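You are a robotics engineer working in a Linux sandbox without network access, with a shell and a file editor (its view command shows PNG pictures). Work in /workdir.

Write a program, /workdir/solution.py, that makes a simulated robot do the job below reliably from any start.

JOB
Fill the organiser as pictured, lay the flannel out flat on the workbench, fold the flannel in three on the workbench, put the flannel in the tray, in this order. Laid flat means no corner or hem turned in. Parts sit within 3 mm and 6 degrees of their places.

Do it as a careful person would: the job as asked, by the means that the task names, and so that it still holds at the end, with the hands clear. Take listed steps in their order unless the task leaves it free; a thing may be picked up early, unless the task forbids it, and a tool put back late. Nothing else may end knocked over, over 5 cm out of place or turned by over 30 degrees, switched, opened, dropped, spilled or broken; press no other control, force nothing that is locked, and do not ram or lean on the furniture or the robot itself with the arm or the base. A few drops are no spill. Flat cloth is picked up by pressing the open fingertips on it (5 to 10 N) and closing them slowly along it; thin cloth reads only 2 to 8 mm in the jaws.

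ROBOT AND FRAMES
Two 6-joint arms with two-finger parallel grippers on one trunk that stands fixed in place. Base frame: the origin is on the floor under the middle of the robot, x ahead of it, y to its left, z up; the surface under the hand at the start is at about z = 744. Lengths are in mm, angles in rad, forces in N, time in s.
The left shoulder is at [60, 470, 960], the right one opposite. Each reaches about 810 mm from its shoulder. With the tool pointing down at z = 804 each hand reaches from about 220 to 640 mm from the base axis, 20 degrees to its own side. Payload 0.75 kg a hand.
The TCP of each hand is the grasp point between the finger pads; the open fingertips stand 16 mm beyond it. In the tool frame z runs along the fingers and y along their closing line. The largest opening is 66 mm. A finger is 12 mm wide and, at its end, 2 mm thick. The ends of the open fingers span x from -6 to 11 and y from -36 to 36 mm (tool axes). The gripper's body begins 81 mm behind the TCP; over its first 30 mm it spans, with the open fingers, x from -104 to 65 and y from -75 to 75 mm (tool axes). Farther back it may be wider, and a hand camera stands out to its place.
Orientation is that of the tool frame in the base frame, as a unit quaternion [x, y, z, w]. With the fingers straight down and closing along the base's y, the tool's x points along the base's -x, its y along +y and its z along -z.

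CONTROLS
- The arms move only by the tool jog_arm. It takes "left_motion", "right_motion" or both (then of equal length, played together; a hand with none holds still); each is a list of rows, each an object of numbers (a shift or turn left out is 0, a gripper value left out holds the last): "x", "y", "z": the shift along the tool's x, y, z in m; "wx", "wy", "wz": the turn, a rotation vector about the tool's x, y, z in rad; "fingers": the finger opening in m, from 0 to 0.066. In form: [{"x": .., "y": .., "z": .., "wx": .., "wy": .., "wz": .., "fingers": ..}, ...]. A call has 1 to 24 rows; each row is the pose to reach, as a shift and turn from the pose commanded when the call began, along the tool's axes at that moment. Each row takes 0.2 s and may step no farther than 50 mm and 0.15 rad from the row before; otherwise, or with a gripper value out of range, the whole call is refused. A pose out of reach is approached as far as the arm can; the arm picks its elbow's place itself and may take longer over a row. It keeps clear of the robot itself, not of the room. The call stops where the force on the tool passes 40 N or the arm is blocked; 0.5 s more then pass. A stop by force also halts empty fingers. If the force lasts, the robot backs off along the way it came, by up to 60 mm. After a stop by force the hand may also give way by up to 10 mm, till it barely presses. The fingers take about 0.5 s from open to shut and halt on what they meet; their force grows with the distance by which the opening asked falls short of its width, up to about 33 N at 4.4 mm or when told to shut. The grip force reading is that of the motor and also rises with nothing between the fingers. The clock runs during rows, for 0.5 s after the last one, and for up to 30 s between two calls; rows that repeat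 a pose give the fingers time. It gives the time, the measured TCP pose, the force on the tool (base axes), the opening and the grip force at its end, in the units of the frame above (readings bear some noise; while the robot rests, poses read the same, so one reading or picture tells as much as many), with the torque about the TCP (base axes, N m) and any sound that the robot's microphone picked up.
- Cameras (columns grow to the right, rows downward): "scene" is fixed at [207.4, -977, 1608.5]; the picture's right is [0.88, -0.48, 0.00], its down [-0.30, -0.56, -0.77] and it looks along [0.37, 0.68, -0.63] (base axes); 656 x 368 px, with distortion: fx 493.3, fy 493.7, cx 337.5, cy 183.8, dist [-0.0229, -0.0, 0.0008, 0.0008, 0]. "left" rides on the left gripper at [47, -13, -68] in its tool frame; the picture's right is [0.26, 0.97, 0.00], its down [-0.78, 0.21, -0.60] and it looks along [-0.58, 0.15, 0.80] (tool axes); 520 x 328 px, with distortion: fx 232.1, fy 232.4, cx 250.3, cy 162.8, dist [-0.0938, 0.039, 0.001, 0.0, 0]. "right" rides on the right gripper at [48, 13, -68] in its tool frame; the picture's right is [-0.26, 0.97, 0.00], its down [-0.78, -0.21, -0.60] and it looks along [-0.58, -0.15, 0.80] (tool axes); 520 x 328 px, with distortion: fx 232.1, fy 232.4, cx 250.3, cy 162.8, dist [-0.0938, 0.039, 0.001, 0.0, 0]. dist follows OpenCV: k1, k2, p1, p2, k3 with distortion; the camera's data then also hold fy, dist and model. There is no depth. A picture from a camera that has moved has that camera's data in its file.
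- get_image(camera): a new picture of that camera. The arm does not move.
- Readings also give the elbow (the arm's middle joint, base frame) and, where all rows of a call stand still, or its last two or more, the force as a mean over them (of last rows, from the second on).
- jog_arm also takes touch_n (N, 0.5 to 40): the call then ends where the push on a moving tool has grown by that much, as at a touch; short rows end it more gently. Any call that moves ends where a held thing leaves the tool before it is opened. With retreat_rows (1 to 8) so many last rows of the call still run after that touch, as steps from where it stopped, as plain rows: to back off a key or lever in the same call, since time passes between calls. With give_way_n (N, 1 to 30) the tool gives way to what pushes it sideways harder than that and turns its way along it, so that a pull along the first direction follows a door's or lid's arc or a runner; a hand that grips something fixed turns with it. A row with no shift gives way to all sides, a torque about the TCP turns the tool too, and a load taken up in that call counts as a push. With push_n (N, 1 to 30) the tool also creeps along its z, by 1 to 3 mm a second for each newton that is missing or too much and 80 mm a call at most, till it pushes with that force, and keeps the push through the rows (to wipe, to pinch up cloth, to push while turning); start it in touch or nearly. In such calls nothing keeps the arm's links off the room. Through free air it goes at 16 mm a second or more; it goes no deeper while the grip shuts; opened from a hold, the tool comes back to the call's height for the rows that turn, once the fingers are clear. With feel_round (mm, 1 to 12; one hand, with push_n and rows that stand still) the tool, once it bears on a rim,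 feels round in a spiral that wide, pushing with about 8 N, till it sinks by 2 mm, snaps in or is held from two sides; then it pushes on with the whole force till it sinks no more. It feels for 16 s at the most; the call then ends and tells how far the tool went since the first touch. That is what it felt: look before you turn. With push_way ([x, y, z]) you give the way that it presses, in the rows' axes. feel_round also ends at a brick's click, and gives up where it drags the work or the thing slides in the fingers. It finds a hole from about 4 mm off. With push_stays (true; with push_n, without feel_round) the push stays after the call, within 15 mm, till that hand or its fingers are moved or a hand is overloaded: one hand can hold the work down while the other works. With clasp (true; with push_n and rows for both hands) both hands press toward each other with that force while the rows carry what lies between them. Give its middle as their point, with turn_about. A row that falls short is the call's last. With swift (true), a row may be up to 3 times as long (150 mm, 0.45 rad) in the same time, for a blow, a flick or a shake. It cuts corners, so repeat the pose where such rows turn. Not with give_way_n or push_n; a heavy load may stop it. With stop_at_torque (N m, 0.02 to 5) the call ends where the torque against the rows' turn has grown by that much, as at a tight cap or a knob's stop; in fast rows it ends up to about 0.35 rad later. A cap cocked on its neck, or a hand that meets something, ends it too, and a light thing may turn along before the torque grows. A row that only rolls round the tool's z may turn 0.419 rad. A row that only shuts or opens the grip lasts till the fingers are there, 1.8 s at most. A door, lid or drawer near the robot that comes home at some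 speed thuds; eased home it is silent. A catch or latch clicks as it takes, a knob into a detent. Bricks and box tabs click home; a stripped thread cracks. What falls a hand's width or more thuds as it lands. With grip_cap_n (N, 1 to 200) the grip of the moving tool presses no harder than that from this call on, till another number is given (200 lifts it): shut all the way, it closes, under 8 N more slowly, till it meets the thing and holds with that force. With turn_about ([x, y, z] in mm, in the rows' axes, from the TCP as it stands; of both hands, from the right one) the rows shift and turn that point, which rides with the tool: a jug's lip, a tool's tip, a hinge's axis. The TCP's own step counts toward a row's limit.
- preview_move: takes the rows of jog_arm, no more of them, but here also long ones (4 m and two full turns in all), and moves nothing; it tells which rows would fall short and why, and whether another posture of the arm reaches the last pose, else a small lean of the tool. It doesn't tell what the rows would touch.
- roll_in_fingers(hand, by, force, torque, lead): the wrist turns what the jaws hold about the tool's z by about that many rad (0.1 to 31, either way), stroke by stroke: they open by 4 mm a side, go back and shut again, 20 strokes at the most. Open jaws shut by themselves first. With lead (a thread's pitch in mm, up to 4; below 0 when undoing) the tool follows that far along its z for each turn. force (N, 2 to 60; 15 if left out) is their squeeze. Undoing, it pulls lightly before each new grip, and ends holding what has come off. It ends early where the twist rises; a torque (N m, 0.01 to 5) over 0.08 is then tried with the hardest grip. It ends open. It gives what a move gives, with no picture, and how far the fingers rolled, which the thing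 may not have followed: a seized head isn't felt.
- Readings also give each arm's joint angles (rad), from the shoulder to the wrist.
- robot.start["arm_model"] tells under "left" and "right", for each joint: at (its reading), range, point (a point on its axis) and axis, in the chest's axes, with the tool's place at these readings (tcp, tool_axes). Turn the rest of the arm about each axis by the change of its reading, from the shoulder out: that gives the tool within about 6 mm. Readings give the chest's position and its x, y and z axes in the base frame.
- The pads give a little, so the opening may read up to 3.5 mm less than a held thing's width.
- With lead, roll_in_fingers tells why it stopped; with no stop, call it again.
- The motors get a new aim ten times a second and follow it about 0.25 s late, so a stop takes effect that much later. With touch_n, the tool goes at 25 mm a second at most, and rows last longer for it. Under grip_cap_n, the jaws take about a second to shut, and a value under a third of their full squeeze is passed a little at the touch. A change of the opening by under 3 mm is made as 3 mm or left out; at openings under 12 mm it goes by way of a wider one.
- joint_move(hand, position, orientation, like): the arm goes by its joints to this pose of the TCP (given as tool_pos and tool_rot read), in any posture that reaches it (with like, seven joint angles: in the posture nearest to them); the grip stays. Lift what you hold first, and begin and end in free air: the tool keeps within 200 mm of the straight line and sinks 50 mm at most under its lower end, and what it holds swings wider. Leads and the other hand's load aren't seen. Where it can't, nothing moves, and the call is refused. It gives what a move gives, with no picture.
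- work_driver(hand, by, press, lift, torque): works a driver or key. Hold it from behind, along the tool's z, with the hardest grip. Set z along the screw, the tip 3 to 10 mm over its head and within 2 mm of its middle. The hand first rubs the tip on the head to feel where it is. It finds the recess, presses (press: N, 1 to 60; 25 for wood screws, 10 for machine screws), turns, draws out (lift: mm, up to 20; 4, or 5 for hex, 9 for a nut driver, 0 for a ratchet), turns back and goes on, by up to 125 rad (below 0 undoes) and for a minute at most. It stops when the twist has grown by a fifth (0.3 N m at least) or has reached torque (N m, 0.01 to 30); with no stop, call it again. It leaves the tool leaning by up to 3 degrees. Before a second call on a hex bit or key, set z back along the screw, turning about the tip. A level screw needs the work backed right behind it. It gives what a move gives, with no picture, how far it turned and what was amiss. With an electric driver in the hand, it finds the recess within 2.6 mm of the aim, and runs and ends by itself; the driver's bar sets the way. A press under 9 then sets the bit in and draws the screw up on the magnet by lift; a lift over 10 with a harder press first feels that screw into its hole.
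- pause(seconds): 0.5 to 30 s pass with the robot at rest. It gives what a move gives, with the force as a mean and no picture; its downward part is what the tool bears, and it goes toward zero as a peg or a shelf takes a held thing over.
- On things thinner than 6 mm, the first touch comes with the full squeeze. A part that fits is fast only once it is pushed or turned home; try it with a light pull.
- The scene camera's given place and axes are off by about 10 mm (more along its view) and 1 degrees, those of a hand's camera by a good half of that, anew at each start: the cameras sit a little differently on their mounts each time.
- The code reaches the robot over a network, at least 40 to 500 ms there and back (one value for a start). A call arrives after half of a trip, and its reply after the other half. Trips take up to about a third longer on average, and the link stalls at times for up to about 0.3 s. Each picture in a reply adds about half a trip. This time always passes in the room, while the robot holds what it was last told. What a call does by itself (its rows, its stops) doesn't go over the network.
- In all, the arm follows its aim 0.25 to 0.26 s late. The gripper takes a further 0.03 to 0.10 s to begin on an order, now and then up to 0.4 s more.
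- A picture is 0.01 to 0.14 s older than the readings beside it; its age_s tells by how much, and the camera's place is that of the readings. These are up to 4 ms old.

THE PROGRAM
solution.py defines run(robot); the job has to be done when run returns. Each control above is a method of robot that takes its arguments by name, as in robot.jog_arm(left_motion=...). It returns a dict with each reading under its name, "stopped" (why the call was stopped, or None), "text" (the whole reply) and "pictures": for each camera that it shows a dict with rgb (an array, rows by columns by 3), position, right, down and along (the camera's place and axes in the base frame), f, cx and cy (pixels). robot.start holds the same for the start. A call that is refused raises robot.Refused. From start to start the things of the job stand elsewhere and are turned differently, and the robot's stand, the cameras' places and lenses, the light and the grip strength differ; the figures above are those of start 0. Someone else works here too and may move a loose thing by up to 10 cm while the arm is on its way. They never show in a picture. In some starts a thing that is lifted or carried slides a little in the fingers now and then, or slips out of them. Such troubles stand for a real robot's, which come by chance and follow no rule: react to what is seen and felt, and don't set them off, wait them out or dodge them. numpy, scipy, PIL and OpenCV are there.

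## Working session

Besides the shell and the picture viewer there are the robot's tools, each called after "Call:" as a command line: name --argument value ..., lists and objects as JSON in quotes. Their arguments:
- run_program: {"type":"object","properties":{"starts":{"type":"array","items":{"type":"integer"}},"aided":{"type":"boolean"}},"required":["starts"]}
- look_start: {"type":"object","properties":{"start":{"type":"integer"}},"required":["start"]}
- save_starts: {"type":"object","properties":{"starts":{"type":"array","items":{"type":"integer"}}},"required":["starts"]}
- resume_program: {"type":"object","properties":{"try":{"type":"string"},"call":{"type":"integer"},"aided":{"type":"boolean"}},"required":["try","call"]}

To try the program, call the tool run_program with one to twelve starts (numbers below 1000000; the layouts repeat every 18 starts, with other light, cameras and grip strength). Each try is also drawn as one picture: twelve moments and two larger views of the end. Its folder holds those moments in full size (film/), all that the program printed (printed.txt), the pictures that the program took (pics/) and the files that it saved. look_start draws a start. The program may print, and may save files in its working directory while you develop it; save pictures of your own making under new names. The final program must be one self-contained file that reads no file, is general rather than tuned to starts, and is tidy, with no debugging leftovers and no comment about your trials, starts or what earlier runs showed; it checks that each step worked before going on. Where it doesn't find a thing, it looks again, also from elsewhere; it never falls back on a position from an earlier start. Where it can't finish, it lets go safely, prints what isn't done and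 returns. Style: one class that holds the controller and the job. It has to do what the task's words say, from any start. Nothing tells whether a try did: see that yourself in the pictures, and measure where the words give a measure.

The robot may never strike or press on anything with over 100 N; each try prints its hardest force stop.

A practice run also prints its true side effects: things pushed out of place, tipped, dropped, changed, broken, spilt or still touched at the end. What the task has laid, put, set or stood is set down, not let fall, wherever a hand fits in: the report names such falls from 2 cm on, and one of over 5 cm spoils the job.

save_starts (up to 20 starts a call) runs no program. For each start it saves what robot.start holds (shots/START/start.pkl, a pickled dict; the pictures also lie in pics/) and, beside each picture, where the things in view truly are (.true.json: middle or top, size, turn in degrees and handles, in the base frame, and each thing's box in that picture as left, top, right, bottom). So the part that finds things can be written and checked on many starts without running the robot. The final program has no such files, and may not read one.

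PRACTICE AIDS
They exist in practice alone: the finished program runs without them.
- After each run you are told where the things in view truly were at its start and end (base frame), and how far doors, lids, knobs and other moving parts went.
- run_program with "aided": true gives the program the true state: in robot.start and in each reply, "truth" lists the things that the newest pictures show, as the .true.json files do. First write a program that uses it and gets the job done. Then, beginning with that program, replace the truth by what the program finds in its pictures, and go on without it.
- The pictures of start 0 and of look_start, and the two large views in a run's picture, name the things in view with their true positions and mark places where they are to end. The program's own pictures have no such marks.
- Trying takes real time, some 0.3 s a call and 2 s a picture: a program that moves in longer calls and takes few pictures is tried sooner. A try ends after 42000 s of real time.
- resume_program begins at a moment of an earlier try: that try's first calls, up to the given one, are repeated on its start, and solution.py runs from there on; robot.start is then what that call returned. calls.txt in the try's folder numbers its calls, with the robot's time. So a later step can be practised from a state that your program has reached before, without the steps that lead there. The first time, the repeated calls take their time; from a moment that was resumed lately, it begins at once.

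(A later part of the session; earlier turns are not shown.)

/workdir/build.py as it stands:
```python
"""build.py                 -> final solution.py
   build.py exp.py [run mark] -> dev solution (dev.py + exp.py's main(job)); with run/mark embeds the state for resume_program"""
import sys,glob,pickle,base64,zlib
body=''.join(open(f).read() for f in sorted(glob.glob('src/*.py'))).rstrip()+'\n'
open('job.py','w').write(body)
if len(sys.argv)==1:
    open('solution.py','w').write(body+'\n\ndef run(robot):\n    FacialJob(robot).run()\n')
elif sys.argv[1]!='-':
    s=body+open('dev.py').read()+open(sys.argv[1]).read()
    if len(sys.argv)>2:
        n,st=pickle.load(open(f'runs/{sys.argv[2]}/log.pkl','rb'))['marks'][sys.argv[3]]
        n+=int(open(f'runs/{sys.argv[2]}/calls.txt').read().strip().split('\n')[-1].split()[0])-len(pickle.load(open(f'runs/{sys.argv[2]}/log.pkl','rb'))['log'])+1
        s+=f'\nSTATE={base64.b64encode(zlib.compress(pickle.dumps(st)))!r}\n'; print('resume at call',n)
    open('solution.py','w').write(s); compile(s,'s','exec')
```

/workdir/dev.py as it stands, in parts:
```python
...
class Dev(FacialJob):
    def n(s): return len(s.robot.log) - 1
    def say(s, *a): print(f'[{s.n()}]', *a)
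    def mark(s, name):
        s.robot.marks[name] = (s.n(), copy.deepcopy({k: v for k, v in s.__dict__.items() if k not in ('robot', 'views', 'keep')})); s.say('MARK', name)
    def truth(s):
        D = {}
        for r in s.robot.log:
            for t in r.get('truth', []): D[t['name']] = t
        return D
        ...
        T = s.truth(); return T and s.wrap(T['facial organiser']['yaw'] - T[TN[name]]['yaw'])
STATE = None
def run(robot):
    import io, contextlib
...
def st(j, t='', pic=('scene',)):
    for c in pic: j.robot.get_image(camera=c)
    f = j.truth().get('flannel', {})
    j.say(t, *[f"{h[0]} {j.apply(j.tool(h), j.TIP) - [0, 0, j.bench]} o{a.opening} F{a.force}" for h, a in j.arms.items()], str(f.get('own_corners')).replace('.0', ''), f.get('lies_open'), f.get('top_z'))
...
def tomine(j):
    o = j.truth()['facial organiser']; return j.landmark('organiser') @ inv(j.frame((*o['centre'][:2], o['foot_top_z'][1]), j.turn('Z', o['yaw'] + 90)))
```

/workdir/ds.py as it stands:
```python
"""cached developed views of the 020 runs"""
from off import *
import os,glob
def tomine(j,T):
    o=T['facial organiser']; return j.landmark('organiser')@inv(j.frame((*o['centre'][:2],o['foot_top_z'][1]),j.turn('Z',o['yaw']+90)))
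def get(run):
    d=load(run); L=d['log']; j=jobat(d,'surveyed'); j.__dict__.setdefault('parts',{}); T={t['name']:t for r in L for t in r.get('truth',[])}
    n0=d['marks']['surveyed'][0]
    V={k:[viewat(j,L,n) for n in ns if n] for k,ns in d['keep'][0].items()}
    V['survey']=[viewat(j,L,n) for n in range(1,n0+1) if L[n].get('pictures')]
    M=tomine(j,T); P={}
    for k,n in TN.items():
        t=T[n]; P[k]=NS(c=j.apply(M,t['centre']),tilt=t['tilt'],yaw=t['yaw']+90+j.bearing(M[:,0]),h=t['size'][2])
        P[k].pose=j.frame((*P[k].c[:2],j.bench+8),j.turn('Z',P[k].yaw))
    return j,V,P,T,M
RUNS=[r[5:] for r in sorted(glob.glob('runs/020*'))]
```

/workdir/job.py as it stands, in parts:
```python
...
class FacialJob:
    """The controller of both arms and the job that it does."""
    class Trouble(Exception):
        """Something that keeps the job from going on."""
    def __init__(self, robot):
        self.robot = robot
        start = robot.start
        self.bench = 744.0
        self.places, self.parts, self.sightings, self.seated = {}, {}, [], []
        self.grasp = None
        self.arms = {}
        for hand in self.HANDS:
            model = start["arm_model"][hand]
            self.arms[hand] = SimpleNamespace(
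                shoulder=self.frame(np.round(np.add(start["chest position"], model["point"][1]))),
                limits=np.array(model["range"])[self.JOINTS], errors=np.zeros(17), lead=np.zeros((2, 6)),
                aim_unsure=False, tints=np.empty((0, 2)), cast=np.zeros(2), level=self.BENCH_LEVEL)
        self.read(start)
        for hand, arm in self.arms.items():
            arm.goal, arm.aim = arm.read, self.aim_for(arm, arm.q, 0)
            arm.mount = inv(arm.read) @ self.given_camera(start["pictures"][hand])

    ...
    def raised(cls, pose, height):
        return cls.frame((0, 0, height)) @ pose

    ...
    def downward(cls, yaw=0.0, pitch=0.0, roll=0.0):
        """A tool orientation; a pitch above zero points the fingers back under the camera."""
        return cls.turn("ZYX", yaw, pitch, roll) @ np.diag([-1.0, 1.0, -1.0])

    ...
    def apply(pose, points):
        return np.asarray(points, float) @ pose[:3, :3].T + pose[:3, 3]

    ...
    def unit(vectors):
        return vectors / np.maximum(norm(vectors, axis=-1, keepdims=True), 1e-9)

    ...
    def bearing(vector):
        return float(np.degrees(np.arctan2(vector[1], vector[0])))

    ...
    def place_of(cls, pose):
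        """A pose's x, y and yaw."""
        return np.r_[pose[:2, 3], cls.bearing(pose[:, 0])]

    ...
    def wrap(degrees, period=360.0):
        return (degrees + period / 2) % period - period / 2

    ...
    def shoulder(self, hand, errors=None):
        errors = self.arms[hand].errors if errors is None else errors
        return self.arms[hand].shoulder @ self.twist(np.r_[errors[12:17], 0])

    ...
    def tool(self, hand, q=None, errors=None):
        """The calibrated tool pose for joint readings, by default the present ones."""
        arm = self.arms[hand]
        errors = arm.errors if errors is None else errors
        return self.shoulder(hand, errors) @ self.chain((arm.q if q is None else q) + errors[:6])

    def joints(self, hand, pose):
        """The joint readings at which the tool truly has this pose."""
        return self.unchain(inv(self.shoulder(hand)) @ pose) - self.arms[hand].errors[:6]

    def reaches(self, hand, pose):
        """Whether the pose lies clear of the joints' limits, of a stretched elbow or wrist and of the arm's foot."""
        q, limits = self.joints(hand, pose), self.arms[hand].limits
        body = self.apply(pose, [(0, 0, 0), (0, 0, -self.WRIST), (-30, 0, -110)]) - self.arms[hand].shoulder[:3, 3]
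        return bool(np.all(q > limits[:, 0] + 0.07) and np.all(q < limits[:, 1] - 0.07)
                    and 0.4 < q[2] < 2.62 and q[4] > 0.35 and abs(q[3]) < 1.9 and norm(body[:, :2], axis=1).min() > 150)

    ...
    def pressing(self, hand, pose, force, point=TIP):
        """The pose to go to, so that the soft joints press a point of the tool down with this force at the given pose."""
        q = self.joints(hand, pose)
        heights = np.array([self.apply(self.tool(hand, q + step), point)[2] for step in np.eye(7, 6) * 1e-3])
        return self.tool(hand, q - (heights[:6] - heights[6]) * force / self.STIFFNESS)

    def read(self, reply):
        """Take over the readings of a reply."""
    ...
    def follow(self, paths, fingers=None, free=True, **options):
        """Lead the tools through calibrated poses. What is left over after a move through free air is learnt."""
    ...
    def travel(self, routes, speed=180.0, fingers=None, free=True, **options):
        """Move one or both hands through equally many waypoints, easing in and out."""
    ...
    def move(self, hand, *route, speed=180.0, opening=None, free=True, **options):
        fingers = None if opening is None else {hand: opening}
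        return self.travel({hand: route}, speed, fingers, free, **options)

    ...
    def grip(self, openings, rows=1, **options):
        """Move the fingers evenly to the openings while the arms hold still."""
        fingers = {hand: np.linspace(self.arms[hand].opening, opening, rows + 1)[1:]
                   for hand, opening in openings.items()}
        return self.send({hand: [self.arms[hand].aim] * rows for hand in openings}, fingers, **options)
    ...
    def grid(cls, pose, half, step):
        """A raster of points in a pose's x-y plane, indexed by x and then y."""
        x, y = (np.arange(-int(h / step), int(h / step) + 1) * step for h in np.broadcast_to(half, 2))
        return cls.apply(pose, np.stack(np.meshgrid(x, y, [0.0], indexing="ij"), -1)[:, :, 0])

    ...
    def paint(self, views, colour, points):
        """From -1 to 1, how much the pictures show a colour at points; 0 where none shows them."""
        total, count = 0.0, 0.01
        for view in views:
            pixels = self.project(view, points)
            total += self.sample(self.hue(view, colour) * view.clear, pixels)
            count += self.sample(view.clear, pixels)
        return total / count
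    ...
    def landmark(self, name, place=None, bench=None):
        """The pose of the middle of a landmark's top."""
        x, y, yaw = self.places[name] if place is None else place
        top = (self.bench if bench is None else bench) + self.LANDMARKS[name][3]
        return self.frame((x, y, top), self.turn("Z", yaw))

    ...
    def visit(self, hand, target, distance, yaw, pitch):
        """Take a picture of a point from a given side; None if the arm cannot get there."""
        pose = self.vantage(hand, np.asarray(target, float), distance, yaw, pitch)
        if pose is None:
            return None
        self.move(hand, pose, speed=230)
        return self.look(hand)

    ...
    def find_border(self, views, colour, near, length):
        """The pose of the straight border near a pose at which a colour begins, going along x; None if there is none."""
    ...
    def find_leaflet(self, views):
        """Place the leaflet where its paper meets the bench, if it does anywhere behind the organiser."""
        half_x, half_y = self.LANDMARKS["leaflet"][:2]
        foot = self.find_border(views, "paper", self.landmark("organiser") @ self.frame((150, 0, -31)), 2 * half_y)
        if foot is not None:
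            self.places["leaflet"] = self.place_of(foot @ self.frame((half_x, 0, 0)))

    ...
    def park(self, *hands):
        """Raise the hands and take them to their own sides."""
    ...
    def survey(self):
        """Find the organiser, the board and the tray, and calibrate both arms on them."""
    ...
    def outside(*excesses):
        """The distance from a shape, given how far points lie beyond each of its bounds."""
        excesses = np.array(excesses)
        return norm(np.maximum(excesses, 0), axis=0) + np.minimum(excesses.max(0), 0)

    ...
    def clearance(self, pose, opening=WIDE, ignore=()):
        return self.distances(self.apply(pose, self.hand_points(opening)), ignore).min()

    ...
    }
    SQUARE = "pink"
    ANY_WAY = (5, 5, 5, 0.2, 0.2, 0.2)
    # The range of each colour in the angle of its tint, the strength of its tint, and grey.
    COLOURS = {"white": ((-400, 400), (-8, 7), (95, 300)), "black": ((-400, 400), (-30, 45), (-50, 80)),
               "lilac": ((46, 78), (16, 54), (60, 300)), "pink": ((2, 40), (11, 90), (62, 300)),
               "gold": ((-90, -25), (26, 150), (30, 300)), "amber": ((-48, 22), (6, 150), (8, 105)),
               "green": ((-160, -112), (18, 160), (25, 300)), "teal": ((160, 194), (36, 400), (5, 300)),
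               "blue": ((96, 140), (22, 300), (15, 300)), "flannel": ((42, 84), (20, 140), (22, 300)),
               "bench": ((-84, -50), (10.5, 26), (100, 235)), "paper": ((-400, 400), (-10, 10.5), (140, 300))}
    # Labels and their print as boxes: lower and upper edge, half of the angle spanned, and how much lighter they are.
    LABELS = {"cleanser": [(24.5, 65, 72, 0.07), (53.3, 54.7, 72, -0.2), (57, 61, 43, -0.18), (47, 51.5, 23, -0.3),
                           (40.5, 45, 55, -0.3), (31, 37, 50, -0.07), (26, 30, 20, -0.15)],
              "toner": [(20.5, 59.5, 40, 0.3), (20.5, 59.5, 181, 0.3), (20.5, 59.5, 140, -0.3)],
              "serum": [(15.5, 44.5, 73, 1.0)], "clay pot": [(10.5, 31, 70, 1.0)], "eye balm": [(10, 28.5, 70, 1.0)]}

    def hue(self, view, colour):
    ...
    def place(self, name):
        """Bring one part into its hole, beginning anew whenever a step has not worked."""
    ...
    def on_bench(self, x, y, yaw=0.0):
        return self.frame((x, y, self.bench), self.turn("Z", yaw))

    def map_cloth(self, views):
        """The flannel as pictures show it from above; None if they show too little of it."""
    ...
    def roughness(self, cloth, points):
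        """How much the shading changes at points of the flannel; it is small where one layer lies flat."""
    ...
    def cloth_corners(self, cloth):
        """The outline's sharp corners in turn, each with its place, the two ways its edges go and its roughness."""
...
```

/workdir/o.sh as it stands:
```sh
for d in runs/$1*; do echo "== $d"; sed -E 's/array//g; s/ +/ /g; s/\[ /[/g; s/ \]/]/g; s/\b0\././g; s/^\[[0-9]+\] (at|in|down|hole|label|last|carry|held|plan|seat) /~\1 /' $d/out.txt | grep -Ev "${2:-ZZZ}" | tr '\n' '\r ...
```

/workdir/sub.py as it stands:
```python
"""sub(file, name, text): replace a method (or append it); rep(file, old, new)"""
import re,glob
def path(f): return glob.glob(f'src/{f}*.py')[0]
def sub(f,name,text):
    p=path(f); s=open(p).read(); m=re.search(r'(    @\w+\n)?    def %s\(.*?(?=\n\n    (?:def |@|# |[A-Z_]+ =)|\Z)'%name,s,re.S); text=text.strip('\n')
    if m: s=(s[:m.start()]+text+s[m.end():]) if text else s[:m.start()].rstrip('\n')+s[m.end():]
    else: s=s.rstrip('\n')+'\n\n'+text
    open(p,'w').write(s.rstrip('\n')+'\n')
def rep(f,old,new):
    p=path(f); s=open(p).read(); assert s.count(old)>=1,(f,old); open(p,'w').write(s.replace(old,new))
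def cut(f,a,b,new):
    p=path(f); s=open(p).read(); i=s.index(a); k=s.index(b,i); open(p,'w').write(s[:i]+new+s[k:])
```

```bash
cd /workdir && python3 - <<'E'
from sub import *
rep('50','"flannel": ((42, 84), (20, 140), (22, 300))','"flannel": ((44, 82), (34, 140), (22, 300))')
rep('05','self.grasp = None','self.grasp = self.front = self.lane = self.cloth = None')
sub('70','see_cloth','''
    def see_cloth(self, near):
        """Look round a point, and if need be all over the bench, till the flannel's whole outline has been seen."""
        spots = [near + (0, 75, 0), near + (0, -75, 0)]
        elsewhere = [self.on_bench(x, y)[:3, 3] for y in (100, -100, -300, 300) for x in (350, 600)]
        views, cloth = [], None
        for count in range(10):
            spot = spots.pop(0) if spots else cloth.unseen[len(cloth.unseen) // 2] if cloth else elsewhere.pop(0)
            hand = "left" if spot[1] > 30 else "right"
            views += filter(None, [self.visit(hand, spot, 360, -self.SIDE[hand] * (90, 90, 20)[count % 3], 20)])
            self.park(hand)
            cloth = None if spots else self.map_cloth(views)
            if cloth and len(cloth.unseen) < 12 * count:
                self.cloth = cloth
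                self.note_cloth()
                return cloth
        raise self.Trouble("the flannel was not found")

    def box(self, cloth):
        """The pose of the least rectangle round the flannel, with x away from the robot, and its two sizes."""
        centre, size, angle = cv2.minAreaRect(cloth.outline[:, :2].astype(np.float32))
        yaw = self.wrap(angle, 90)
        return self.on_bench(*centre, yaw), np.roll(size, round((angle - yaw) / 90)) + self.CELL

    def end_corners(self, cloth, end):
        """Where the edges of a flat or folded flannel meet at its far (1) or near (-1) end, by hand."""
        pose, size = self.box(cloth)
        corners = {}
        for hand, side in self.SIDE.items():
            x, y, _ = (self.apply(inv(pose), cloth.outline) * [end, side, 1]).T
            on_end = (x > 0) & (np.abs(size[1] / 2 - y - 50) < 20)
            on_side = (y > 0) & (np.abs(size[0] / 2 - x - 40) < 20)
            reach = [np.median(np.r_[values, whole / 2]) + 1 for values, whole in zip((x[on_end], y[on_side]), size)]
            corners[hand] = self.apply(pose, (end * reach[0], side * reach[1], 0))
        return corners

    def is_oblong(self, cloth, length, within, notch):
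        """Whether the flannel shows as a rectangle of this length, with no corner missing by more than `notch`."""
        size = self.box(cloth)[1]
        corners = [corner for end in (-1, 1) for corner in self.end_corners(cloth, end).values()]
        return bool(np.abs(size - (length, self.WIDTH)).max() < within
                    and len(cloth.points) * self.CELL ** 2 > np.prod(size - within)
                    and max(norm((cloth.outline - corner)[:, :2], axis=1).min() for corner in corners) < notch)

    def find_hem(self, cloth):
        """The corners of a short side that lies free and flat, by hand; None if there is no such side."""
        corners, hems = self.cloth_corners(cloth), []
        for right, left in zip(corners, corners[1:] + corners[:1]):
            hem = {"left": left.place, "right": right.place}
            x, y, _ = self.apply(inv(self.hem_pose(hem)), cloth.points).T
            band = (np.abs(y) < 100) & (np.abs(x + 28) < 18)
            if (abs(norm(left.place - right.place) - self.WIDTH + 10) < 25 and x[np.abs(y) < 100].max(initial=0) < 20
                    and band.sum() * self.CELL ** 2 > 0.85 * 200 * 36):
                hems.append((np.percentile(self.roughness(cloth, cloth.points[band]), 90), hem))
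        self.say('hems', [round(h[0], 1) for h in hems])
        rough, hem = min(hems, key=lambda item: item[0], default=(np.inf, None))
        return hem if rough < 6 else None

    def hem_pose(self, hem):
        """The pose of the middle of a hem, with y toward its left corner."""
        return self.on_bench(*(hem["left"] + hem["right"])[:2] / 2, self.wrap(self.bearing(hem["left"] - hem["right"]) - 90))

    def margins(self, points):
        """How far points on the bench lie from its front edge and from what stands on it."""
        flat = points.reshape(-1, 3) * [1, 1, 0] + [0, 0, self.bench]
        margins = [self.apply(inv(self.front), flat)[:, 0]]
        for name in self.places:
            margins.append(self.outside(*(np.abs(self.apply(inv(self.landmark(name)), flat))[:, :2] - self.LANDMARKS[name][:2]).T))
        return np.min(margins, axis=0).reshape(points.shape[:-1])

    def plan_lane(self, views):
        """Choose where the flannel is to lie flat: with room all round, and its far corners near to both arms."""
        self.front = self.find_border([view for view in views if view.camera[0, 3] > 320], "bench", self.on_bench(230, 50), 600)
        if self.front is None:
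            raise self.Trouble("the edge of the workbench was not found")
        best, step = -np.inf, 4
        for yaw in range(-20, 21, 2):
            pose = self.on_bench(450, 50, yaw)
            points = self.grid(pose, 400, step)
            shape = np.ones([round(size / step) + 1 for size in (self.LENGTH, self.WIDTH)], np.uint8)
            room = cv2.erode(self.margins(points).astype(np.float32), shape, borderValue=-999)
            reach = np.max([norm(points + pose[:3, :3] @ (self.LENGTH / 2, side * self.SPAN / 2, 0)
                                 - self.arms[hand].shoulder[:3, 3], axis=-1) for hand, side in self.SIDE.items()], axis=0)
            scores = 8 * np.minimum(room, 14) + 2 * np.minimum(room, 28) - reach
            if scores.max() > best:
                best, self.lane = scores.max(), self.frame(points.reshape(-1, 3)[scores.argmax()], pose[:3, :3])
''')
E
cat > src/80_cloth.py <<'E'

    # ------------------------------------------------------------------ handling the flannel

    # With a corner pinched in each hand: the distance between the fingertips, and how far they are from the hem.
    SPAN, BITE = 192.0, 22.0
    LONGEST_REACH = 735.0

    def tip_pose(self, point, yaw, pitch=0.0):
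        """The tool pose that has the fingertips at a point."""
        return self.frame(point, self.downward(yaw, pitch)) @ self.frame(-self.TIP)

    def touch_pose(self, hand, point, yaw, steepest=36):
        """A tool pose with both fingertips on the cloth round a point, pitched as little as will do; or None."""
        point = np.r_[point[:2], self.bench + self.THICKNESS]
        for pitch, astray in sorted(itertools.product(range(-steepest, steepest + 1, 3), range(-18, 19, 3)),
                                    key=lambda option: abs(option[0]) + 3 * abs(option[1])):
            pose = self.tip_pose(point, yaw + astray, pitch)
            if self.reaches(hand, pose) and self.joints(hand, self.raised(pose, 40))[2] > 0.5:
                return pose
        return None

    def leaning(self, hand, point, rotation):
        """The tool pose with the fingertips at a point, leant away from the shoulder as far as the reach needs."""
        axis = self.unit(np.cross(point - self.arms[hand].shoulder[:3, 3], [0, 0, 1]))
        for lean in np.radians(np.arange(0, 70, 2)):
            pose = self.frame(point, Rotation.from_rotvec(axis * lean).as_matrix() @ rotation) @ self.frame(-self.TIP)
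            if self.joints(hand, pose)[2] > 0.8 - 0.4 * lean:
                break
        return pose

    def press(self, poses, opening, force):
        """Come down on the cloth and press the open fingertips on it."""
        self.travel({hand: [self.raised(pose, height) for height in (140, 45)] for hand, pose in poses.items()},
                    180, dict.fromkeys(poses, opening), grip_cap_n=200)
        self.travel({hand: [pose, self.pressing(hand, pose, force)] for hand, pose in poses.items()}, 40, free=False)

    def pinch(self, poses, opening=50.0, force=7.0):
        """Press the open fingertips on the cloth and close them slowly. Tells whether every hand holds cloth."""
        self.press(poses, opening, force)
        for rows in (10, 3, 2, 1):
            if not self.grip(dict.fromkeys(poses, 0), rows):
                break
        self.st('pinched')
        return self.holding_cloth(poses)

    def holding_cloth(self, hands):
        return all(self.arms[hand].opening > 0.8 for hand in hands)

    def lead_cloth(self, stops, speed=70):
        """Move the hands that hold cloth through a list of poses by hand. Tells whether they have kept hold of it."""
        for poses in stops:
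            for _ in range(3):
                stopped = self.travel({hand: [pose] for hand, pose in poses.items()}, speed, free=False)
                self.st('led')
                if not self.holding_cloth(poses):
                    return False
                if not stopped:
                    break
        return True

    def slide(self, point, change):
        """Press open fingers on a point of the flannel and slide it along the bench by a change of pose."""
        turn, plans = np.clip(self.bearing(change[:, 0]), -60, 60), []
        for (hand, side), yaw in itertools.product(self.SIDE.items(), range(-90, 91, 15)):
            poses = [self.touch_pose(hand, point + (self.apply(change, point) - point) * share, yaw + turn * share)
                     for share in np.linspace(0, 1, 5)]
            if all(pose is not None for pose in poses):
                room = min(self.clearance(pose, ignore=["bench"]) for pose in poses)
                plans.append((min(room, 15) - 100 * max(pose[2, 2] for pose in poses) - abs(yaw) / 30, hand, poses))
        if not plans:
            raise self.Trouble("the flannel is out of reach")
        _, hand, poses = max(plans, key=lambda plan: plan[0])
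        self.say('slide', hand, point, self.apply(change, point) - point, round(turn))
        self.press({hand: poses[0]}, self.WIDE, 5)
        self.move(hand, *[self.pressing(hand, pose, 5) for pose in poses], speed=50, free=False)
        self.move(hand, self.raised(poses[-1], 60), speed=80, free=False)
        self.park(hand)

    def corner_poses(self, hem, end):
        """Tool poses for pinching up the corners of a far (1) or near (-1) hem across; None if there is no room."""
        frame, poses = self.hem_pose(hem), {}
        for hand, side in self.SIDE.items():
            point = hem[hand] - 9 * (end * frame[:3, 0] + side * frame[:3, 1])
            overhang = 11 - self.apply(inv(self.front), point)[0]
            pose = self.touch_pose(hand, point + max(overhang, 0) * self.front[:3, 0],
                                   self.bearing(frame[:, 0]) - side * (90 - 45 * end), 33)
            if pose is None or overhang > 10 or self.clearance(pose, 50, ["bench"]) < 2:
                return None
            poses[hand] = pose
        return poses if abs(self.bearing(frame[:, 0])) < 35 else None

    def along_hem(self, frame, ahead, height, yaw=45.0, pitch=0.0, span=SPAN):
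        """Poses for both hands that hold a hem's corners ahead of a frame on the bench."""
        return {hand: self.leaning(hand, self.apply(frame, (ahead, side * span / 2, height)),
                                   self.downward(self.bearing(frame[:, 0]) - side * yaw, pitch))
                for hand, side in self.SIDE.items()}

    def release(self, *hands):
        """Open the fingers just above the bench and take the hands away."""
        self.grip(dict.fromkeys(hands, 54), 6)
        self.travel({hand: [self.raised(self.tool(hand), 50) @ self.frame((0, 0, -30))] for hand in hands}, 80)
        self.park(*hands)
        self.grip(dict.fromkeys(hands, self.WIDE))

    def lay_out(self, hem):
        """Hang the flannel up by the pinched hem and trail it out along the lane."""
        far = self.lane @ self.frame((self.LENGTH / 2 - self.BITE, 0, 0))
        while any(norm((self.apply(far, (0, side * self.SPAN / 2, 0)) - self.arms[hand].shoulder[:3, 3])[:2])
                  > self.LONGEST_REACH for hand, side in self.SIDE.items()):
            far = far @ self.frame((-4, 0, 0))
        stops = [self.along_hem(self.hem_pose(hem), *stop) for stop in [(-25, 50), (-70, 220)]]
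        stops += [self.along_hem(far, *stop) for stop in [(-390, 420), (-350, 340), (-160, 165), (0, 15)]]
        self.lead_cloth(stops, 110)
        self.release(*self.HANDS)

    def spread(self):
        """Lay the flannel out flat in the lane."""
        for _ in range(14):
            cloth = self.cloth
            if self.is_oblong(cloth, self.LENGTH, 14, 8):
                if self.margins(cloth.outline).min() > -4:
                    return
                pose = self.box(cloth)[0]
                self.slide(self.apply(pose, (90, 0, 0)), self.lane @ inv(pose))
            else:
                hem = self.find_hem(cloth)
                if hem is None:
                    raise self.Trouble("no hem")
                poses = self.corner_poses(hem, 1)
                if poses is None:
                    pose = self.hem_pose(hem)
                    self.slide(self.apply(pose, (-115, -20, 0)), self.lane @ self.frame((20, 0, 0)) @ inv(pose))
                elif self.pinch(poses):
                    self.lay_out(hem)
                else:
                    self.release(*self.HANDS)
            self.see_cloth(self.lane[:3, 3])
            self.mark(f'spread{_}')
        raise self.Trouble("the flannel would not lie flat")

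    def fold_over(self, hem, end, distance, height):
        """Take the pinched far (1) or near (-1) hem over in an arc and lay it down so far from where it was."""
        frame = self.hem_pose(hem)

        def stop(ahead, above, share, span=self.SPAN):
            return self.along_hem(frame, -end * ahead, above, 90 + 90 * end * (share - 0.5),
                                  -24 * np.sqrt(4 * share * (1 - share)), span)

        self.lead_cloth([stop(35, 35, 0), stop(0.33 * distance, 80, 0.3), stop(0.5 * distance, 95, 0.5),
                         stop(0.7 * distance, 75, 0.8), stop(distance - 28, height, 1)])
        sweep = [stop(distance - 28 + 7 * step, height, 1, self.SPAN + 8 * step) for step in range(1, 9)]
        self.follow({hand: [poses[hand] for poses in sweep] for hand in self.HANDS},
                    dict.fromkeys(self.HANDS, np.minimum(np.arange(1, 9) * 12, 36)), free=False)
        self.release(*self.HANDS)

    def fold(self, end):
        """Fold in the near (-1) third, or the far (1) one over it. Tells whether the outline is then as it should be."""
        for _ in range(5):
            pose, (length, _) = self.box(self.cloth)
            hem = self.end_corners(self.cloth, end)
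            poses = self.corner_poses(hem, end)
            if poses is None:
                goal = self.lane @ self.frame(((length - self.LENGTH) / 2 + 10 * (end > 0), 0, 0))
                ahead = 1 if self.apply(inv(pose), goal[:3, 3])[0] > 0 else -1
                self.slide(self.apply(pose, (ahead * (length / 2 - 80), 0, 0)), goal @ inv(pose))
            elif self.pinch(poses):
                self.fold_over(hem, end, length - 4 if end > 0 else 0.595 * length, 21 if end > 0 else 14)
                self.see_cloth(pose[:3, 3])
                return
            else:
                self.release(*self.HANDS)
            self.see_cloth(self.lane[:3, 3])
E
python3 - <<'E'
s=open('dev.py').read()
s=s.replace("STATE = None\n","""    def st(s, t=''):
        if VERBOSE: st(s, t)
        else: s.say(t, *[a.opening for a in s.arms.values()])
    def note_cloth(s):
        c = s.cloth; p, size = s.box(c); f = s.truth().get('flannel'); s.keep.append((s.n(), c.outline, [v.n for v in c.views]))
        s.say('cloth', len(c.views), round(c.share, 2), s.place_of(p), size.round(), *([(s.apply(inv(p) @ tomine(s), f['own_corners'])).round().astype(int).tolist(), f['lies_open'], round(f['top_z'] - s.bench)] if f and 'facial organiser' in s.truth() else []))
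    def look(s, hand):
        v = FacialJob.look(s, hand); v.n = s.n(); return v
VERBOSE = False
STATE = None
""",1)
s=s.replace("        D = {}\n","        D = dict(s.__dict__.get('old_truth', {}))\n")
s=s.replace("    def mark(s, name):\n","    def mark(s, name):\n        s.old_truth = s.truth()\n")
s=s.replace("not in ('robot', 'views', 'keep')","not in ('robot', 'views', 'keep', 'cloth')")
open('dev.py','w').write(s)
E
cat > e10.py <<'E'

VERBOSE=True
def main(j):
    views=j.survey(); j.mark('surveyed')
    for name in j.HOLES: j.place(name)
    j.park('left'); j.grip({'left':66}); j.mark('filled')
    c=j.see_cloth(j.apply(j.landmark('board'),(40,-290,0)))
    j.plan_lane(views+c.views); j.say('lane',j.place_of(j.lane),'front',j.place_of(j.front)); j.mark('lane')
    j.spread(); j.mark('flat')
    j.fold(-1); j.mark('fold1')
    j.fold(1); j.mark('fold2')
E
python3 build.py e10.py && cat > t17.py <<'E'
from ds import *
for run in RUNS:
    j,V,P,T,M=get(run); j.say=lambda *a:print(*a,end=' '); j.find_leaflet(V['survey'][:6]); t0=time.time()
    t=T['workbench']; E=M@j.frame(t.get('top',t.get('centre')),j.turn('Z',t['yaw']+90))@j.frame((-t['size'][1]/2,0,0))
    j.plan_lane(V['cloth']+V['survey']); c=j.map_cloth(V['cloth']); h=j.find_hem(c); C=j.apply(M,T['flannel']['own_corners'])
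    p=j.apply(j.lane,[(-195,122,0),(-195,-122,0)])
    print(run,j.place_of(j.lane),'edge err',(j.apply(inv(E),p)-j.apply(inv(j.front),p))[:,0],h and (h['left']-C[2],h['right']-C[3]),j.corner_poses(h,1),round(time.time()-t0))
E
python3 t17.py
```

```text
hems [np.float32(2.4)] 020_start18 [470.   2.   0.] edge err [-12.6 -13.7] (array([ 2.4,  9. , -8. ]), array([-4.3, -1.1, -1. ])) None 1
hems [np.float32(4.6), np.float32(2.6)] 020_start19 [460.7  13.6  -2. ] edge err [-5.1 -6.9] (array([ 8.8,  9.3, -8. ]), array([-1.4,  0.1, -2. ])) None 1
hems [np.float32(2.1)] 020_start21 [435.9  -9.5  -2. ] edge err [-4.6 -9. ] (array([ 8.3,  9.2, -8. ]), array([ 2. , -0.3, -1. ])) None 1
hems [np.float32(5.1), np.float32(2.7)] 020_start23 [458.3 173.8  -2. ] edge err [-6.3 -7.8] (array([ 6.2, 10.3, -8. ]), array([-0. , -0.5, -2. ])) None 1
hems [np.float32(2.9)] 020_start26 [506.1  52.   -2. ] edge err [-4.1 -9. ] (array([ 8.1,  8.7, -8. ]), array([-3.8, -1.1, -1. ])) None 1
hems [np.float32(3.2), np.float32(2.2)] 020_start27 [402.  -2.   0.] edge err [ -8.5 -12.7] (array([ 2.9,  7.4, -8. ]), array([-3.3, -1. , -1. ])) None 1
hems [np.float32(2.1)] 020_start33 [456.3  25.5  -4. ] edge err [ -8.2 -12.4] (array([ 2.7,  9.6, -8. ]), array([-0.9,  1.5, -1. ])) None 1
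hems [np.float32(6.6), np.float32(2.6)] 020_start34 [426.  30.   0.] edge err [-7.  -9.2] (array([ 8.9,  9.8, -8. ]), array([-1.3,  0.2, -1. ])) None 1
```

```bash
cd /workdir && cat > t20.py <<'E'
from ds import *
for run in RUNS[::2]:
    j,V,P,T,M=get(run); o=run
    t=T['workbench']; E=M@j.frame(t.get('top',t.get('centre')),j.turn('Z',t['yaw']+90))@j.frame((-t['size'][1]/2,0,0))
    for v in V['cloth']+V['survey']:
        pts=j.grid(E,(40,300),1); p=j.paint([v],'bench',pts); ok=(p[-1]>.3)&(p[0]<-.3)&(p!=0).all(0)
        if ok.sum()>40: o+=' x%d: %.0f(%d)'%(v.camera[0,3]-E[0,3],np.median(40.5-(p>0).sum(0)[ok]),ok.sum())
    print(o)
E
python3 t20.py
```

```text
020_start18 x157: -6(60) x151: -12(90) x263: -16(179) x209: -16(164)
020_start21 x191: -6(92) x340: -4(56) x235: -10(76) x188: -10(299)
020_start26 x151: -6(127) x114: -12(85) x155: -12(125)
020_start33 x162: -10(99) x277: -12(228) x217: -14(235)
```

```bash
cd /workdir && python3 - <<'E'
from sub import *
rep('70','''                hems.append((np.percentile(self.roughness(cloth, cloth.points[band]), 90), hem))''','''                hems.append((np.percentile(self.roughness(cloth, cloth.points[(x > -60) & (cloth.depths > 9)]), 92), hem))''')
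rep('70','''        best, step = -np.inf, 4''','''        self.front = self.front @ self.frame((4, 0, 0))
        best, step = -np.inf, 4''')
cut('70','    def box(self','    def box(self','''    def drift(self, view, point):
        """How far a close picture shows the flannel round a point to be from where it was mapped; None if it is gone."""
        points, play = self.grid(self.frame(point), 56, 1), 12
        now = self.paint([view], "flannel", points)[play:-play, play:-play]
        scores = cv2.matchTemplate(np.sign(self.paint(self.cloth.views, "flannel", points)), now, cv2.TM_CCORR)
        shifts = -self.grid(self.frame(), play, 1).reshape(-1, 3)
        scores = scores.ravel() / (np.abs(now).sum() + 1) - norm(shifts, axis=1) / 400
        self.say('drift', shifts[scores.argmax()], round(scores.max(), 2))
        return shifts[scores.argmax()] if scores.max() > 0.75 else None

''')
sub('80','press','''
    def press(self, poses, opening, force):
        """Take a last look at the cloth and press the open fingertips on it. Tells whether it was still there."""
        self.travel({hand: [self.raised(pose, height) for height in (150, 80)] for hand, pose in poses.items()},
                    180, dict.fromkeys(poses, opening), grip_cap_n=200)
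        shifts = {hand: self.drift(self.look(hand), self.apply(pose, self.TIP)) for hand, pose in poses.items()}
        if any(shift is None for shift in shifts.values()):
            return False
        poses = {hand: self.frame(shifts[hand]) @ pose for hand, pose in poses.items()}
        self.travel({hand: [self.raised(pose, 15)] for hand, pose in poses.items()}, 80)
        self.travel({hand: [pose, self.pressing(hand, pose, force)] for hand, pose in poses.items()}, 40, free=False)
        return True
''')
rep('80','''        self.press(poses, opening, force)
''','''        if not self.press(poses, opening, force):
            return False
''')
rep('80','''        self.press({hand: poses[0]}, self.WIDE, 5)
        self.move(hand, *[self.pressing(hand, pose, 5) for pose in poses], speed=50, free=False)
        self.move(hand, self.raised(poses[-1], 60), speed=80, free=False)
''','''        if self.press({hand: poses[0]}, self.WIDE, 5):
            self.move(hand, *[self.pressing(hand, pose, 5) for pose in poses], speed=50, free=False)
            self.move(hand, self.raised(poses[-1], 60), speed=80, free=False)
''')
rep('80','''self.travel({hand: [self.raised(pose, 15)] for hand, pose in poses.items()}, 80)''','''self.travel({hand: [self.raised(pose, 15)] for hand, pose in poses.items()}, 80, free=False)''')
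rep('70',"[round(h[0], 1) for h in hems]","[round(float(h[0]), 1) for h in hems]")
E
python3 build.py e10.py && python3 t17.py | cut -c1-40;  sed -i 's/|held|plan|seat)/|held|plan|seat|drift|hems|MARK)/' o.sh
```

```text
hems [4.1] 020_start18 [474.   2.   0.] 
hems [8.4, 4.9] 020_start19 [464.7  13.5
hems [2.6] 020_start21 [439.9  -9.7  -2.
hems [7.9, 4.8] 020_start23 [458.3 173.8
hems [4.7] 020_start26 [509.9  45.8  -4.
hems [5.8, 3.2] 020_start27 [406.  -2.  
hems [3.6] 020_start33 [460.3  25.2  -4.
hems [9.4, 3.7] 020_start34 [426.  26.  
```

Call:
run_program --starts '[54,59]' --aided true

```text
start 54: the program ran to its end; ended at 1535 s after 691 calls; force stops 0; side effects: none; picture: runs/027_start54/film.png
truly, at the start (base frame, mm): cleanser bottle middle [406.0, 219.0, 789.0], turned -88.0 degrees; rose toner flask middle [407.0, 470.0, 754.0], turned -13.0 degrees; serum dropper bottle middle [331.0, 353.0, 784.0], turned -50.0 degrees; clay mask pot middle [323.0, 291.0, 768.0], turned -88.0 degrees; mask mixing cup middle [337.0, 188.0, 767.0], turned 34.0 degrees; eye balm pot middle [275.0, 372.0, 766.0], turned -168.0 degrees; flannel middle [488.0, 2.0, 755.0], its own corners [[511.0, -90.0, 740.0], [502.0, -19.0, 740.0], [526.0, 185.0, 748.0], [633.0, -32.0, 742.0]], 41% lying open; workbench top [641.0, -41.0, 738.0], turned -88.0 degrees; cloth tray top [488.0, -311.0, 741.0], turned -115.0 degrees; facial kit board middle [437.0, 296.0, 741.0], turned -88.0 degrees
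truly, at the end (base frame, mm): cleanser bottle middle [561.0, 367.0, 799.0], turned -87.0 degrees; rose toner flask middle [563.0, 301.0, 797.0], turned -86.0 degrees; serum dropper bottle middle [566.0, 235.0, 794.0], turned -91.0 degrees; clay mask pot middle [501.0, 364.0, 778.0], turned -86.0 degrees; mask mixing cup middle [503.0, 299.0, 777.0], turned -173.0 degrees; eye balm pot middle [506.0, 232.0, 776.0], turned -89.0 degrees; flannel middle [476.0, -15.0, 741.0], its own corners [[279.0, -142.0, 740.0], [279.0, 106.0, 740.0], [670.0, 106.0, 751.0], [672.0, -132.0, 752.0]], 100% lying open; workbench top [641.0, -41.0, 738.0], turned -88.0 degrees; cloth tray top [488.0, -311.0, 741.0], turned -115.0 degrees; facial kit board middle [438.0, 296.0, 741.0], turned -88.0 degrees; tray middle [488.0, -311.0, 747.0], turned -115.0 degrees; facial organiser middle [533.0, 300.0, 758.0], turned -88.0 degrees

start 59: the program ran to its end; ended at 1235 s after 630 calls; force stops 0; side effects: none; picture: runs/027_start59/film.png
truly, at the start (base frame, mm): cleanser bottle middle [415.0, 384.0, 797.0], turned -91.0 degrees; rose toner flask middle [419.0, 534.0, 795.0], turned -91.0 degrees; serum dropper bottle middle [417.0, 459.0, 792.0], turned -91.0 degrees; clay mask pot middle [350.0, 478.0, 776.0], turned -38.0 degrees; mask mixing cup middle [299.0, 354.0, 774.0], turned -63.0 degrees; eye balm pot middle [305.0, 581.0, 774.0], turned -21.0 degrees; flannel middle [484.0, 162.0, 762.0], its own corners [[501.0, 68.0, 748.0], [497.0, 140.0, 748.0], [533.0, 343.0, 756.0], [627.0, 119.0, 749.0]], 41% lying open; workbench top [634.0, 109.0, 745.0], turned -91.0 degrees; cloth tray top [427.0, -93.0, 749.0], turned -84.0 degrees;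 tray middle [427.0, -93.0, 755.0], turned -84.0 degrees; facial kit board middle [452.0, 458.0, 749.0], turned -91.0 degrees; facial organiser middle [547.0, 456.0, 766.0], turned -91.0 degrees
truly, at the end (base frame, mm): cleanser bottle middle [579.0, 522.0, 807.0], turned -91.0 degrees; rose toner flask middle [578.0, 456.0, 805.0], turned -90.0 degrees; serum dropper bottle middle [575.0, 390.0, 802.0], turned -93.0 degrees; clay mask pot middle [519.0, 522.0, 786.0], turned -91.0 degrees; mask mixing cup middle [518.0, 456.0, 784.0], turned 142.0 degrees; eye balm pot middle [516.0, 391.0, 784.0], turned -91.0 degrees; flannel middle [309.0, 183.0, 718.0], its own corners [[233.0, 68.0, 595.0], [225.0, 309.0, 602.0], [483.0, 291.0, 755.0], [464.0, 56.0, 759.0]], 65% lying open; workbench top [634.0, 109.0, 745.0], turned -91.0 degrees; cloth tray top [427.0, -93.0, 749.0], turned -84.0 degrees; facial kit board middle [452.0, 458.0, 749.0], turned -91.0 degrees; facial organiser middle [547.0, 456.0, 766.0], turned -91.0 degrees
```

```bash
cd /workdir; cat > oc.sh <<'E'
for d in runs/$1*; do echo "== $d"; (grep -q 'MARK filled' $d/out.txt && sed -n '/MARK filled/,$p' $d/out.txt || cat $d/out.txt) | sed -E 's/array//g; s/ +/ /g; s/\[ /[/g; s/ \]/]/g; s/\b0\././g; s/, /,/g; s/([0-9]{2})\.[0-9]?([] ])/\1\2/g; s/ F\[[^]]*\]//g; s/^\[[0-9]+\] (drift|hems|MARK|pinched|led) /~\1 /' | grep -Ev "${2:-ZZZ}" | tr '\n' '\r' | sed 's/\r~/; /g' | tr '\r' '\n'; done
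E
bash oc.sh 027 led
```

```text
== runs/027_start54
[319] cloth 3 .4 [489 38 25] [228 246] [[-22,-124,3],[-1,-55,3],[105,121,11],[113,-121,5]] .41 57
[319] lane [474 2. .] front [245 74 1.5]; MARK lane; hems [2.8]
[319] slide left [493 22 737] [-114 -40 .] -25; drift [9. -1. -.] .82
[335] cloth 3 .43 [393 13 8.7] [241 247] [[-20,-116,3],[8,-40,3],[112,124,3],[119,-123,5]] .45 53; MARK spread0; hems [11.1,2.3]; drift [2. 1. -.] .99; drift [1. -1. -.] .99; pinched l [474 134 2.7] o4.0 r [509 -76 6.1] o3.4 [[381,-109,740],[398,-30,740],[467,128,750],[499,-87,754]] .44 790.0
[367] cloth 3 1.0 [474 -1. .] [406 248] [[-192,-125,3],[-190,123,3],[197,122,7],[196,-115,13]] .99 13; MARK spread1; hems [1.5,1.9]
[367] slide right [558 -17 737] [-179 -1. .] 1; drift [-. -. -.] 1.0
[386] cloth 4 .64 [372 -5. .] [266 252] [[-106,-129,3],[-128,118,3],[132,117,6],[129,-115,16]] .62 38; MARK spread2; hems [15.7,1.6,5.4]; drift [3. -. -.] .99; drift [-2. -. -.] .98; pinched l [491 94 2.8] o2.7 r [484 -103 5.4] o3.6 [[253,-136,740],[236,111,740],[480,91,757],[474,-112,761]] .64 773.0
[418] cloth 3 1.03 [478 7. .] [406 248] [[-197,-124,3],[-191,122,3],[198,122,11],[193,-118,18]] 1.0 18; MARK spread3; hems [1.5,2.0]
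[418] slide right [563 -12 737] [-184 -5.8 .] 0; drift [-. -. -.] 1.0
[443] cloth 6 .68 [366 4.6 -4.4] [280 253] [[-131,-121,-17],[-121,125,3],[132,115,8],[138,-115,18]] .67 40; MARK spread4; hems [1.7,12.9,2.6]; drift [1. 1. -.] .99; drift [-2. -. -.] .98; pinched l [491 91 2.3] o3.4 r [480 -104 5.1] o3.1 [[214,-108,720],[248,136,740],[480,89,760],[471,-112,766]] .69 772.0
[475] cloth 3 1.02 [481 1.4 .5] [410 250] [[-195,-126,3],[-193,121,3],[199,122,13],[196,-116,16]] 1.0 16; MARK spread5; hems [1.3,1.9]
[475] slide right [567 -15 737] [-188 -2.9 .] 0; drift [-. -. -.] 1.0
[494] cloth 4 .67 [361 4.1 -2.3] [276 258] [[-126,-114,-39],[-121,128,3],[136,114,12],[139,-121,16]] .68 35; MARK spread6; hems [6.7,1.7,11.5,3.3]; drift [2. -. -.] .98; drift [-1. -. -.] .99; pinched l [487 95 2.5] o3.1 r [480 -108 5.5] o3.4 [[219,-106,697],[239,135,740],[475,94,755],[471,-116,761]] .69 772.0
[526] cloth 3 1.02 [481 -2.3 .5] [410 250] [[-194,-124,3],[-192,124,3],[197,123,10],[197,-113,17]] 1.0 17; MARK spread7; hems [1.3,1.9]
[526] slide right [565 -19 737] [-186 1.2 .] -2; drift [-. -. -.] 1.0
[551] cloth 6 .67 [365 -3. .] [276 256] [[-129,-121,-24],[-126,126,3],[130,119,8],[140,-114,17]] .68 34; MARK spread8; hems [1.8,12.0,3.4]; drift [5. 1. -.] .98; drift [-. -. -.] .99; pinched l [482 101 2.6] o2.9 r [494 -101 5.4] o3.2 [[223,-126,713],[231,121,740],[465,102,757],[487,-108,766]] .7 770.0
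[583] cloth 3 1.02 [484 -. 1.] [409 251] [[-196,-126,3],[-191,122,3],[198,121,14],[197,-114,20]] 1.0 20; MARK spread9; hems [1.5,1.9]
[583] slide right [572 -16 737] [-193 -1.4 .] -1; drift [-. -. -.] 1.0
[605] cloth 5 .69 [366 -1.6 -.6] [280 255] [[-125,-119,-42],[-135,126,-10],[140,117,11],[140,-117,20]] .7 35; MARK spread10; hems [1.6,3.7]; drift [3. -. -.] .97; drift [-1. -. -.] .98; pinched l [494 104 2.4] o4.0 r [494 -105 5.3] o3.1 [[227,-121,695],[225,124,727],[482,102,754],[485,-113,762]] .71 771.0
[637] cloth 3 1.01 [475 -5. .7] [407 252] [[-193,-126,3],[-191,123,3],[197,125,14],[196,-111,20]] 1.0 20; MARK spread11; hems [1.4,1.9]
[637] slide right [563 -18 737] [-184 .2 .] 0; drift [-. -. -.] 1.0
[659] cloth 5 .65 [359 -1. .] [268 252] [[-114,-118,-47],[-126,126,-10],[136,118,9],[133,-115,21]] .67 35; MARK spread12; hems [10.3,1.7,3.9]; drift [6. 1. -.] .98; drift [-. -. -.] .99; pinched l [484 100 2.5] o2.9 r [480 -103 5.1] o2.9 [[234,-121,690],[225,123,727],[469,100,756],[471,-111,768]] .67 772.0
[691] cloth 3 1.02 [483 -10 1.] [407 251] [[-194,-126,3],[-194,122,3],[197,123,14],[199,-115,15]] 1.0 15; MARK spread13
Traceback (most recent call last):
 File "solution.py",line 1737,in run
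 try: main(job)
 ~~~~^^^^^
 File "solution.py",line 1769,in main
 j.spread(); j.mark('flat')
 ~~~~~~~~^^
 File "solution.py",line 1657,in spread
 raise self.Trouble("the flannel would not lie flat")
<run_path>.FacialJob.Trouble: the flannel would not lie flat

== runs/027_start59
[260] cloth 3 .4 [487 194 22] [229 248] [[-30,-122,3],[-7,-54,3],[103,121,11],[106,-122,4]] .41 59
[260] lane [462 177 -2.] front [249 304 -1.5]; MARK lane; hems [8.5,3.4]
[260] slide left [488 176 742] [-121 -15 .] -24; drift [2. 3. -.] .85
[282] cloth 5 .43 [392 183 .] [234 248] [[-27,-124,3],[-4,-44,3],[87,126,3],[112,-118,4]] .44 56; MARK spread0; hems [4.7,3.4]
[282] slide left [383 155 742] [-16 5.6 .] -8; drift [-. -. -.] .98
[301] cloth 4 .44 [378 182 .] [238 246] [[-31,-115,3],[-5,-37,3],[104,124,3],[111,-122,4]] .44 54; MARK spread1; hems [4.4,3.0]; drift [-1. 1. -.] .99; drift [-2. -1. -.] .99
 [call 307] STOPPED stopped in row 9 (left hand): the held thing left the tool; the commanded pose is now the measured one; pinched l [470 288 3.6] o2.7 r [470 73 7.9] o4.0 [[344,65,748],[371,142,748],[468,285,758],[471,77,755]] .44 795.0
[337] cloth 4 .85 [404 178 -2.4] [346 247] [[-167,-121,-63],[-187,122,-43],[165,121,9],[165,-116,10]] .88 14; MARK spread2; hems [1.9,3.4]
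[337] slide left [461 161 742] [-94 -.4 .] 1; drift [-. -. -.] 1.0
[356] cloth 4 .63 [361 177 -2.3] [258 246] [[-117,-117,-147],[-138,125,-136],[123,118,9],[120,-117,10]] .64 15; MARK spread3; hems [2.4,2.0,2.2,3.2]; drift [-1. -1. -.] .98; drift [-2. -. -.] .98; pinched l [480 273 2.7] o2.7 r [461 73 6.3] o3.8 [[226,72,603],[222,304,619],[475,271,766],[451,67,762]] .67 766.0
[391] cloth 4 .88 [405 186 -1.9] [350 251] [[-172,-120,-61],[-190,122,-47],[169,116,8],[158,-123,13]] .88 16; MARK spread4; hems [1.8,4.0]
[391] slide left [461 160 742] [-94 .3 .] 0; drift [-. -. -.] 1.0
[410] cloth 4 .63 [360 185 -2.] [255 250] [[-120,-116,-150],[-137,125,-140],[126,116,8],[111,-123,13]] .64 16; MARK spread5; hems [2.2,2.0,2.3,2.9]; drift [-. -. -.] 1.0; drift [-2. -. -.] .99
 [call 416] STOPPED stopped in row 8 (left hand): the held thing left the tool; the commanded pose is now the measured one
 [call 417] STOPPED stopped in row 2 (right hand): the held thing left the tool; the commanded pose is now the measured one; pinched l [474 275 3.3] o2.5 r [453 79 7.5] o3.2 [[235,80,598],[229,317,618],[468,276,769],[444,73,764]] .66 769.0
[447] cloth 4 .9 [412 177 -.7] [357 249] [[-180,-123,-47],[-194,120,-41],[170,122,10],[167,-120,12]] .9 15; MARK spread6; hems [1.9,2.9]
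[447] slide left [472 157 742] [-105 3.8 .] -2; drift [-. -. -.] 1.0
[466] cloth 4 .63 [362 180 -1.6] [254 249] [[-121,-117,-149],[-137,123,-143],[123,121,11],[113,-119,12]] .65 15; MARK spread7; hems [2.5,2.0,2.2,3.7]; drift [-1. -. -.] .98; drift [-3. 1. -.] .98
 [call 472] STOPPED stopped in row 9 (right hand): the held thing left the tool; the commanded pose is now the measured one
 [call 473] STOPPED stopped in row 1 (left hand): the held thing left the tool; the commanded pose is now the measured one; pinched l [475 271 3.2] o2.5 r [454 76 7.4] o3.2 [[234,73,598],[228,312,617],[469,271,772],[446,71,762]] .66 772.0
[503] cloth 4 .9 [410 180 -1.3] [355 251] [[-178,-123,-48],[-193,121,-42],[170,123,10],[166,-118,12]] .92 15; MARK spread8; hems [1.8,3.1]
[503] slide left [470 162 742] [-103 -1.3 .] -1; drift [-. -. -.] 1.0
[522] cloth 4 .62 [361 179 -1.8] [252 249] [[-120,-119,-150],[-133,123,-145],[121,118,11],[111,-117,12]] .64 15; MARK spread9; hems [2.5,2.0,2.3,3.6]; drift [-1. -. -.] .99; drift [-2. 1. -.] .98; pinched l [474 274 2.6] o2.9 r [454 77 6.5] o5.7 [[234,73,597],[229,312,617],[467,276,766],[441,68,764]] .66 766.0
[557] cloth 4 .89 [406 183 -3.5] [354 251] [[-175,-121,-56],[-195,122,-40],[170,120,11],[162,-121,12]] .91 15; MARK spread10; hems [1.9,2.9]
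[557] slide left [462 163 742] [-95 -2.1 .] 3; drift [-. -. -.] 1.0
[576] cloth 4 .63 [361 179 -1.5] [252 251] [[-121,-118,-149],[-136,123,-144],[122,117,12],[111,-119,13]] .64 16; MARK spread11; hems [2.2,2.0,2.3,3.0]; drift [-. -. -.] .99; drift [-2. 1. -.] .99; pinched l [474 274 2.7] o3.8 r [457 75 6.3] o3.2 [[229,71,602],[227,308,616],[467,274,762],[447,68,761]] .66 762.0
[611] cloth 4 .89 [405 186 -2.9] [352 253] [[-172,-119,-59],[-192,124,-43],[169,117,11],[162,-119,14]] .9 17; MARK spread12; hems [1.9,4.0]
[611] slide left [462 165 742] [-95 -4.2 .] 1; drift [-. -. -.] 1.0
[630] cloth 4 .63 [360 181 -2.5] [253 249] [[-118,-117,-150],[-137,123,-143],[122,117,10],[113,-119,14]] .65 17; MARK spread13
Traceback (most recent call last):
 File "solution.py",line 1737,in run
 try: main(job)
 ~~~~^^^^^
 File "solution.py",line 1769,in main
 j.spread(); j.mark('flat')
 ~~~~~~~~^^
 File "solution.py",line 1657,in spread
 raise self.Trouble("the flannel would not lie flat")
<run_path>.FacialJob.Trouble: the flannel would not lie flat
```

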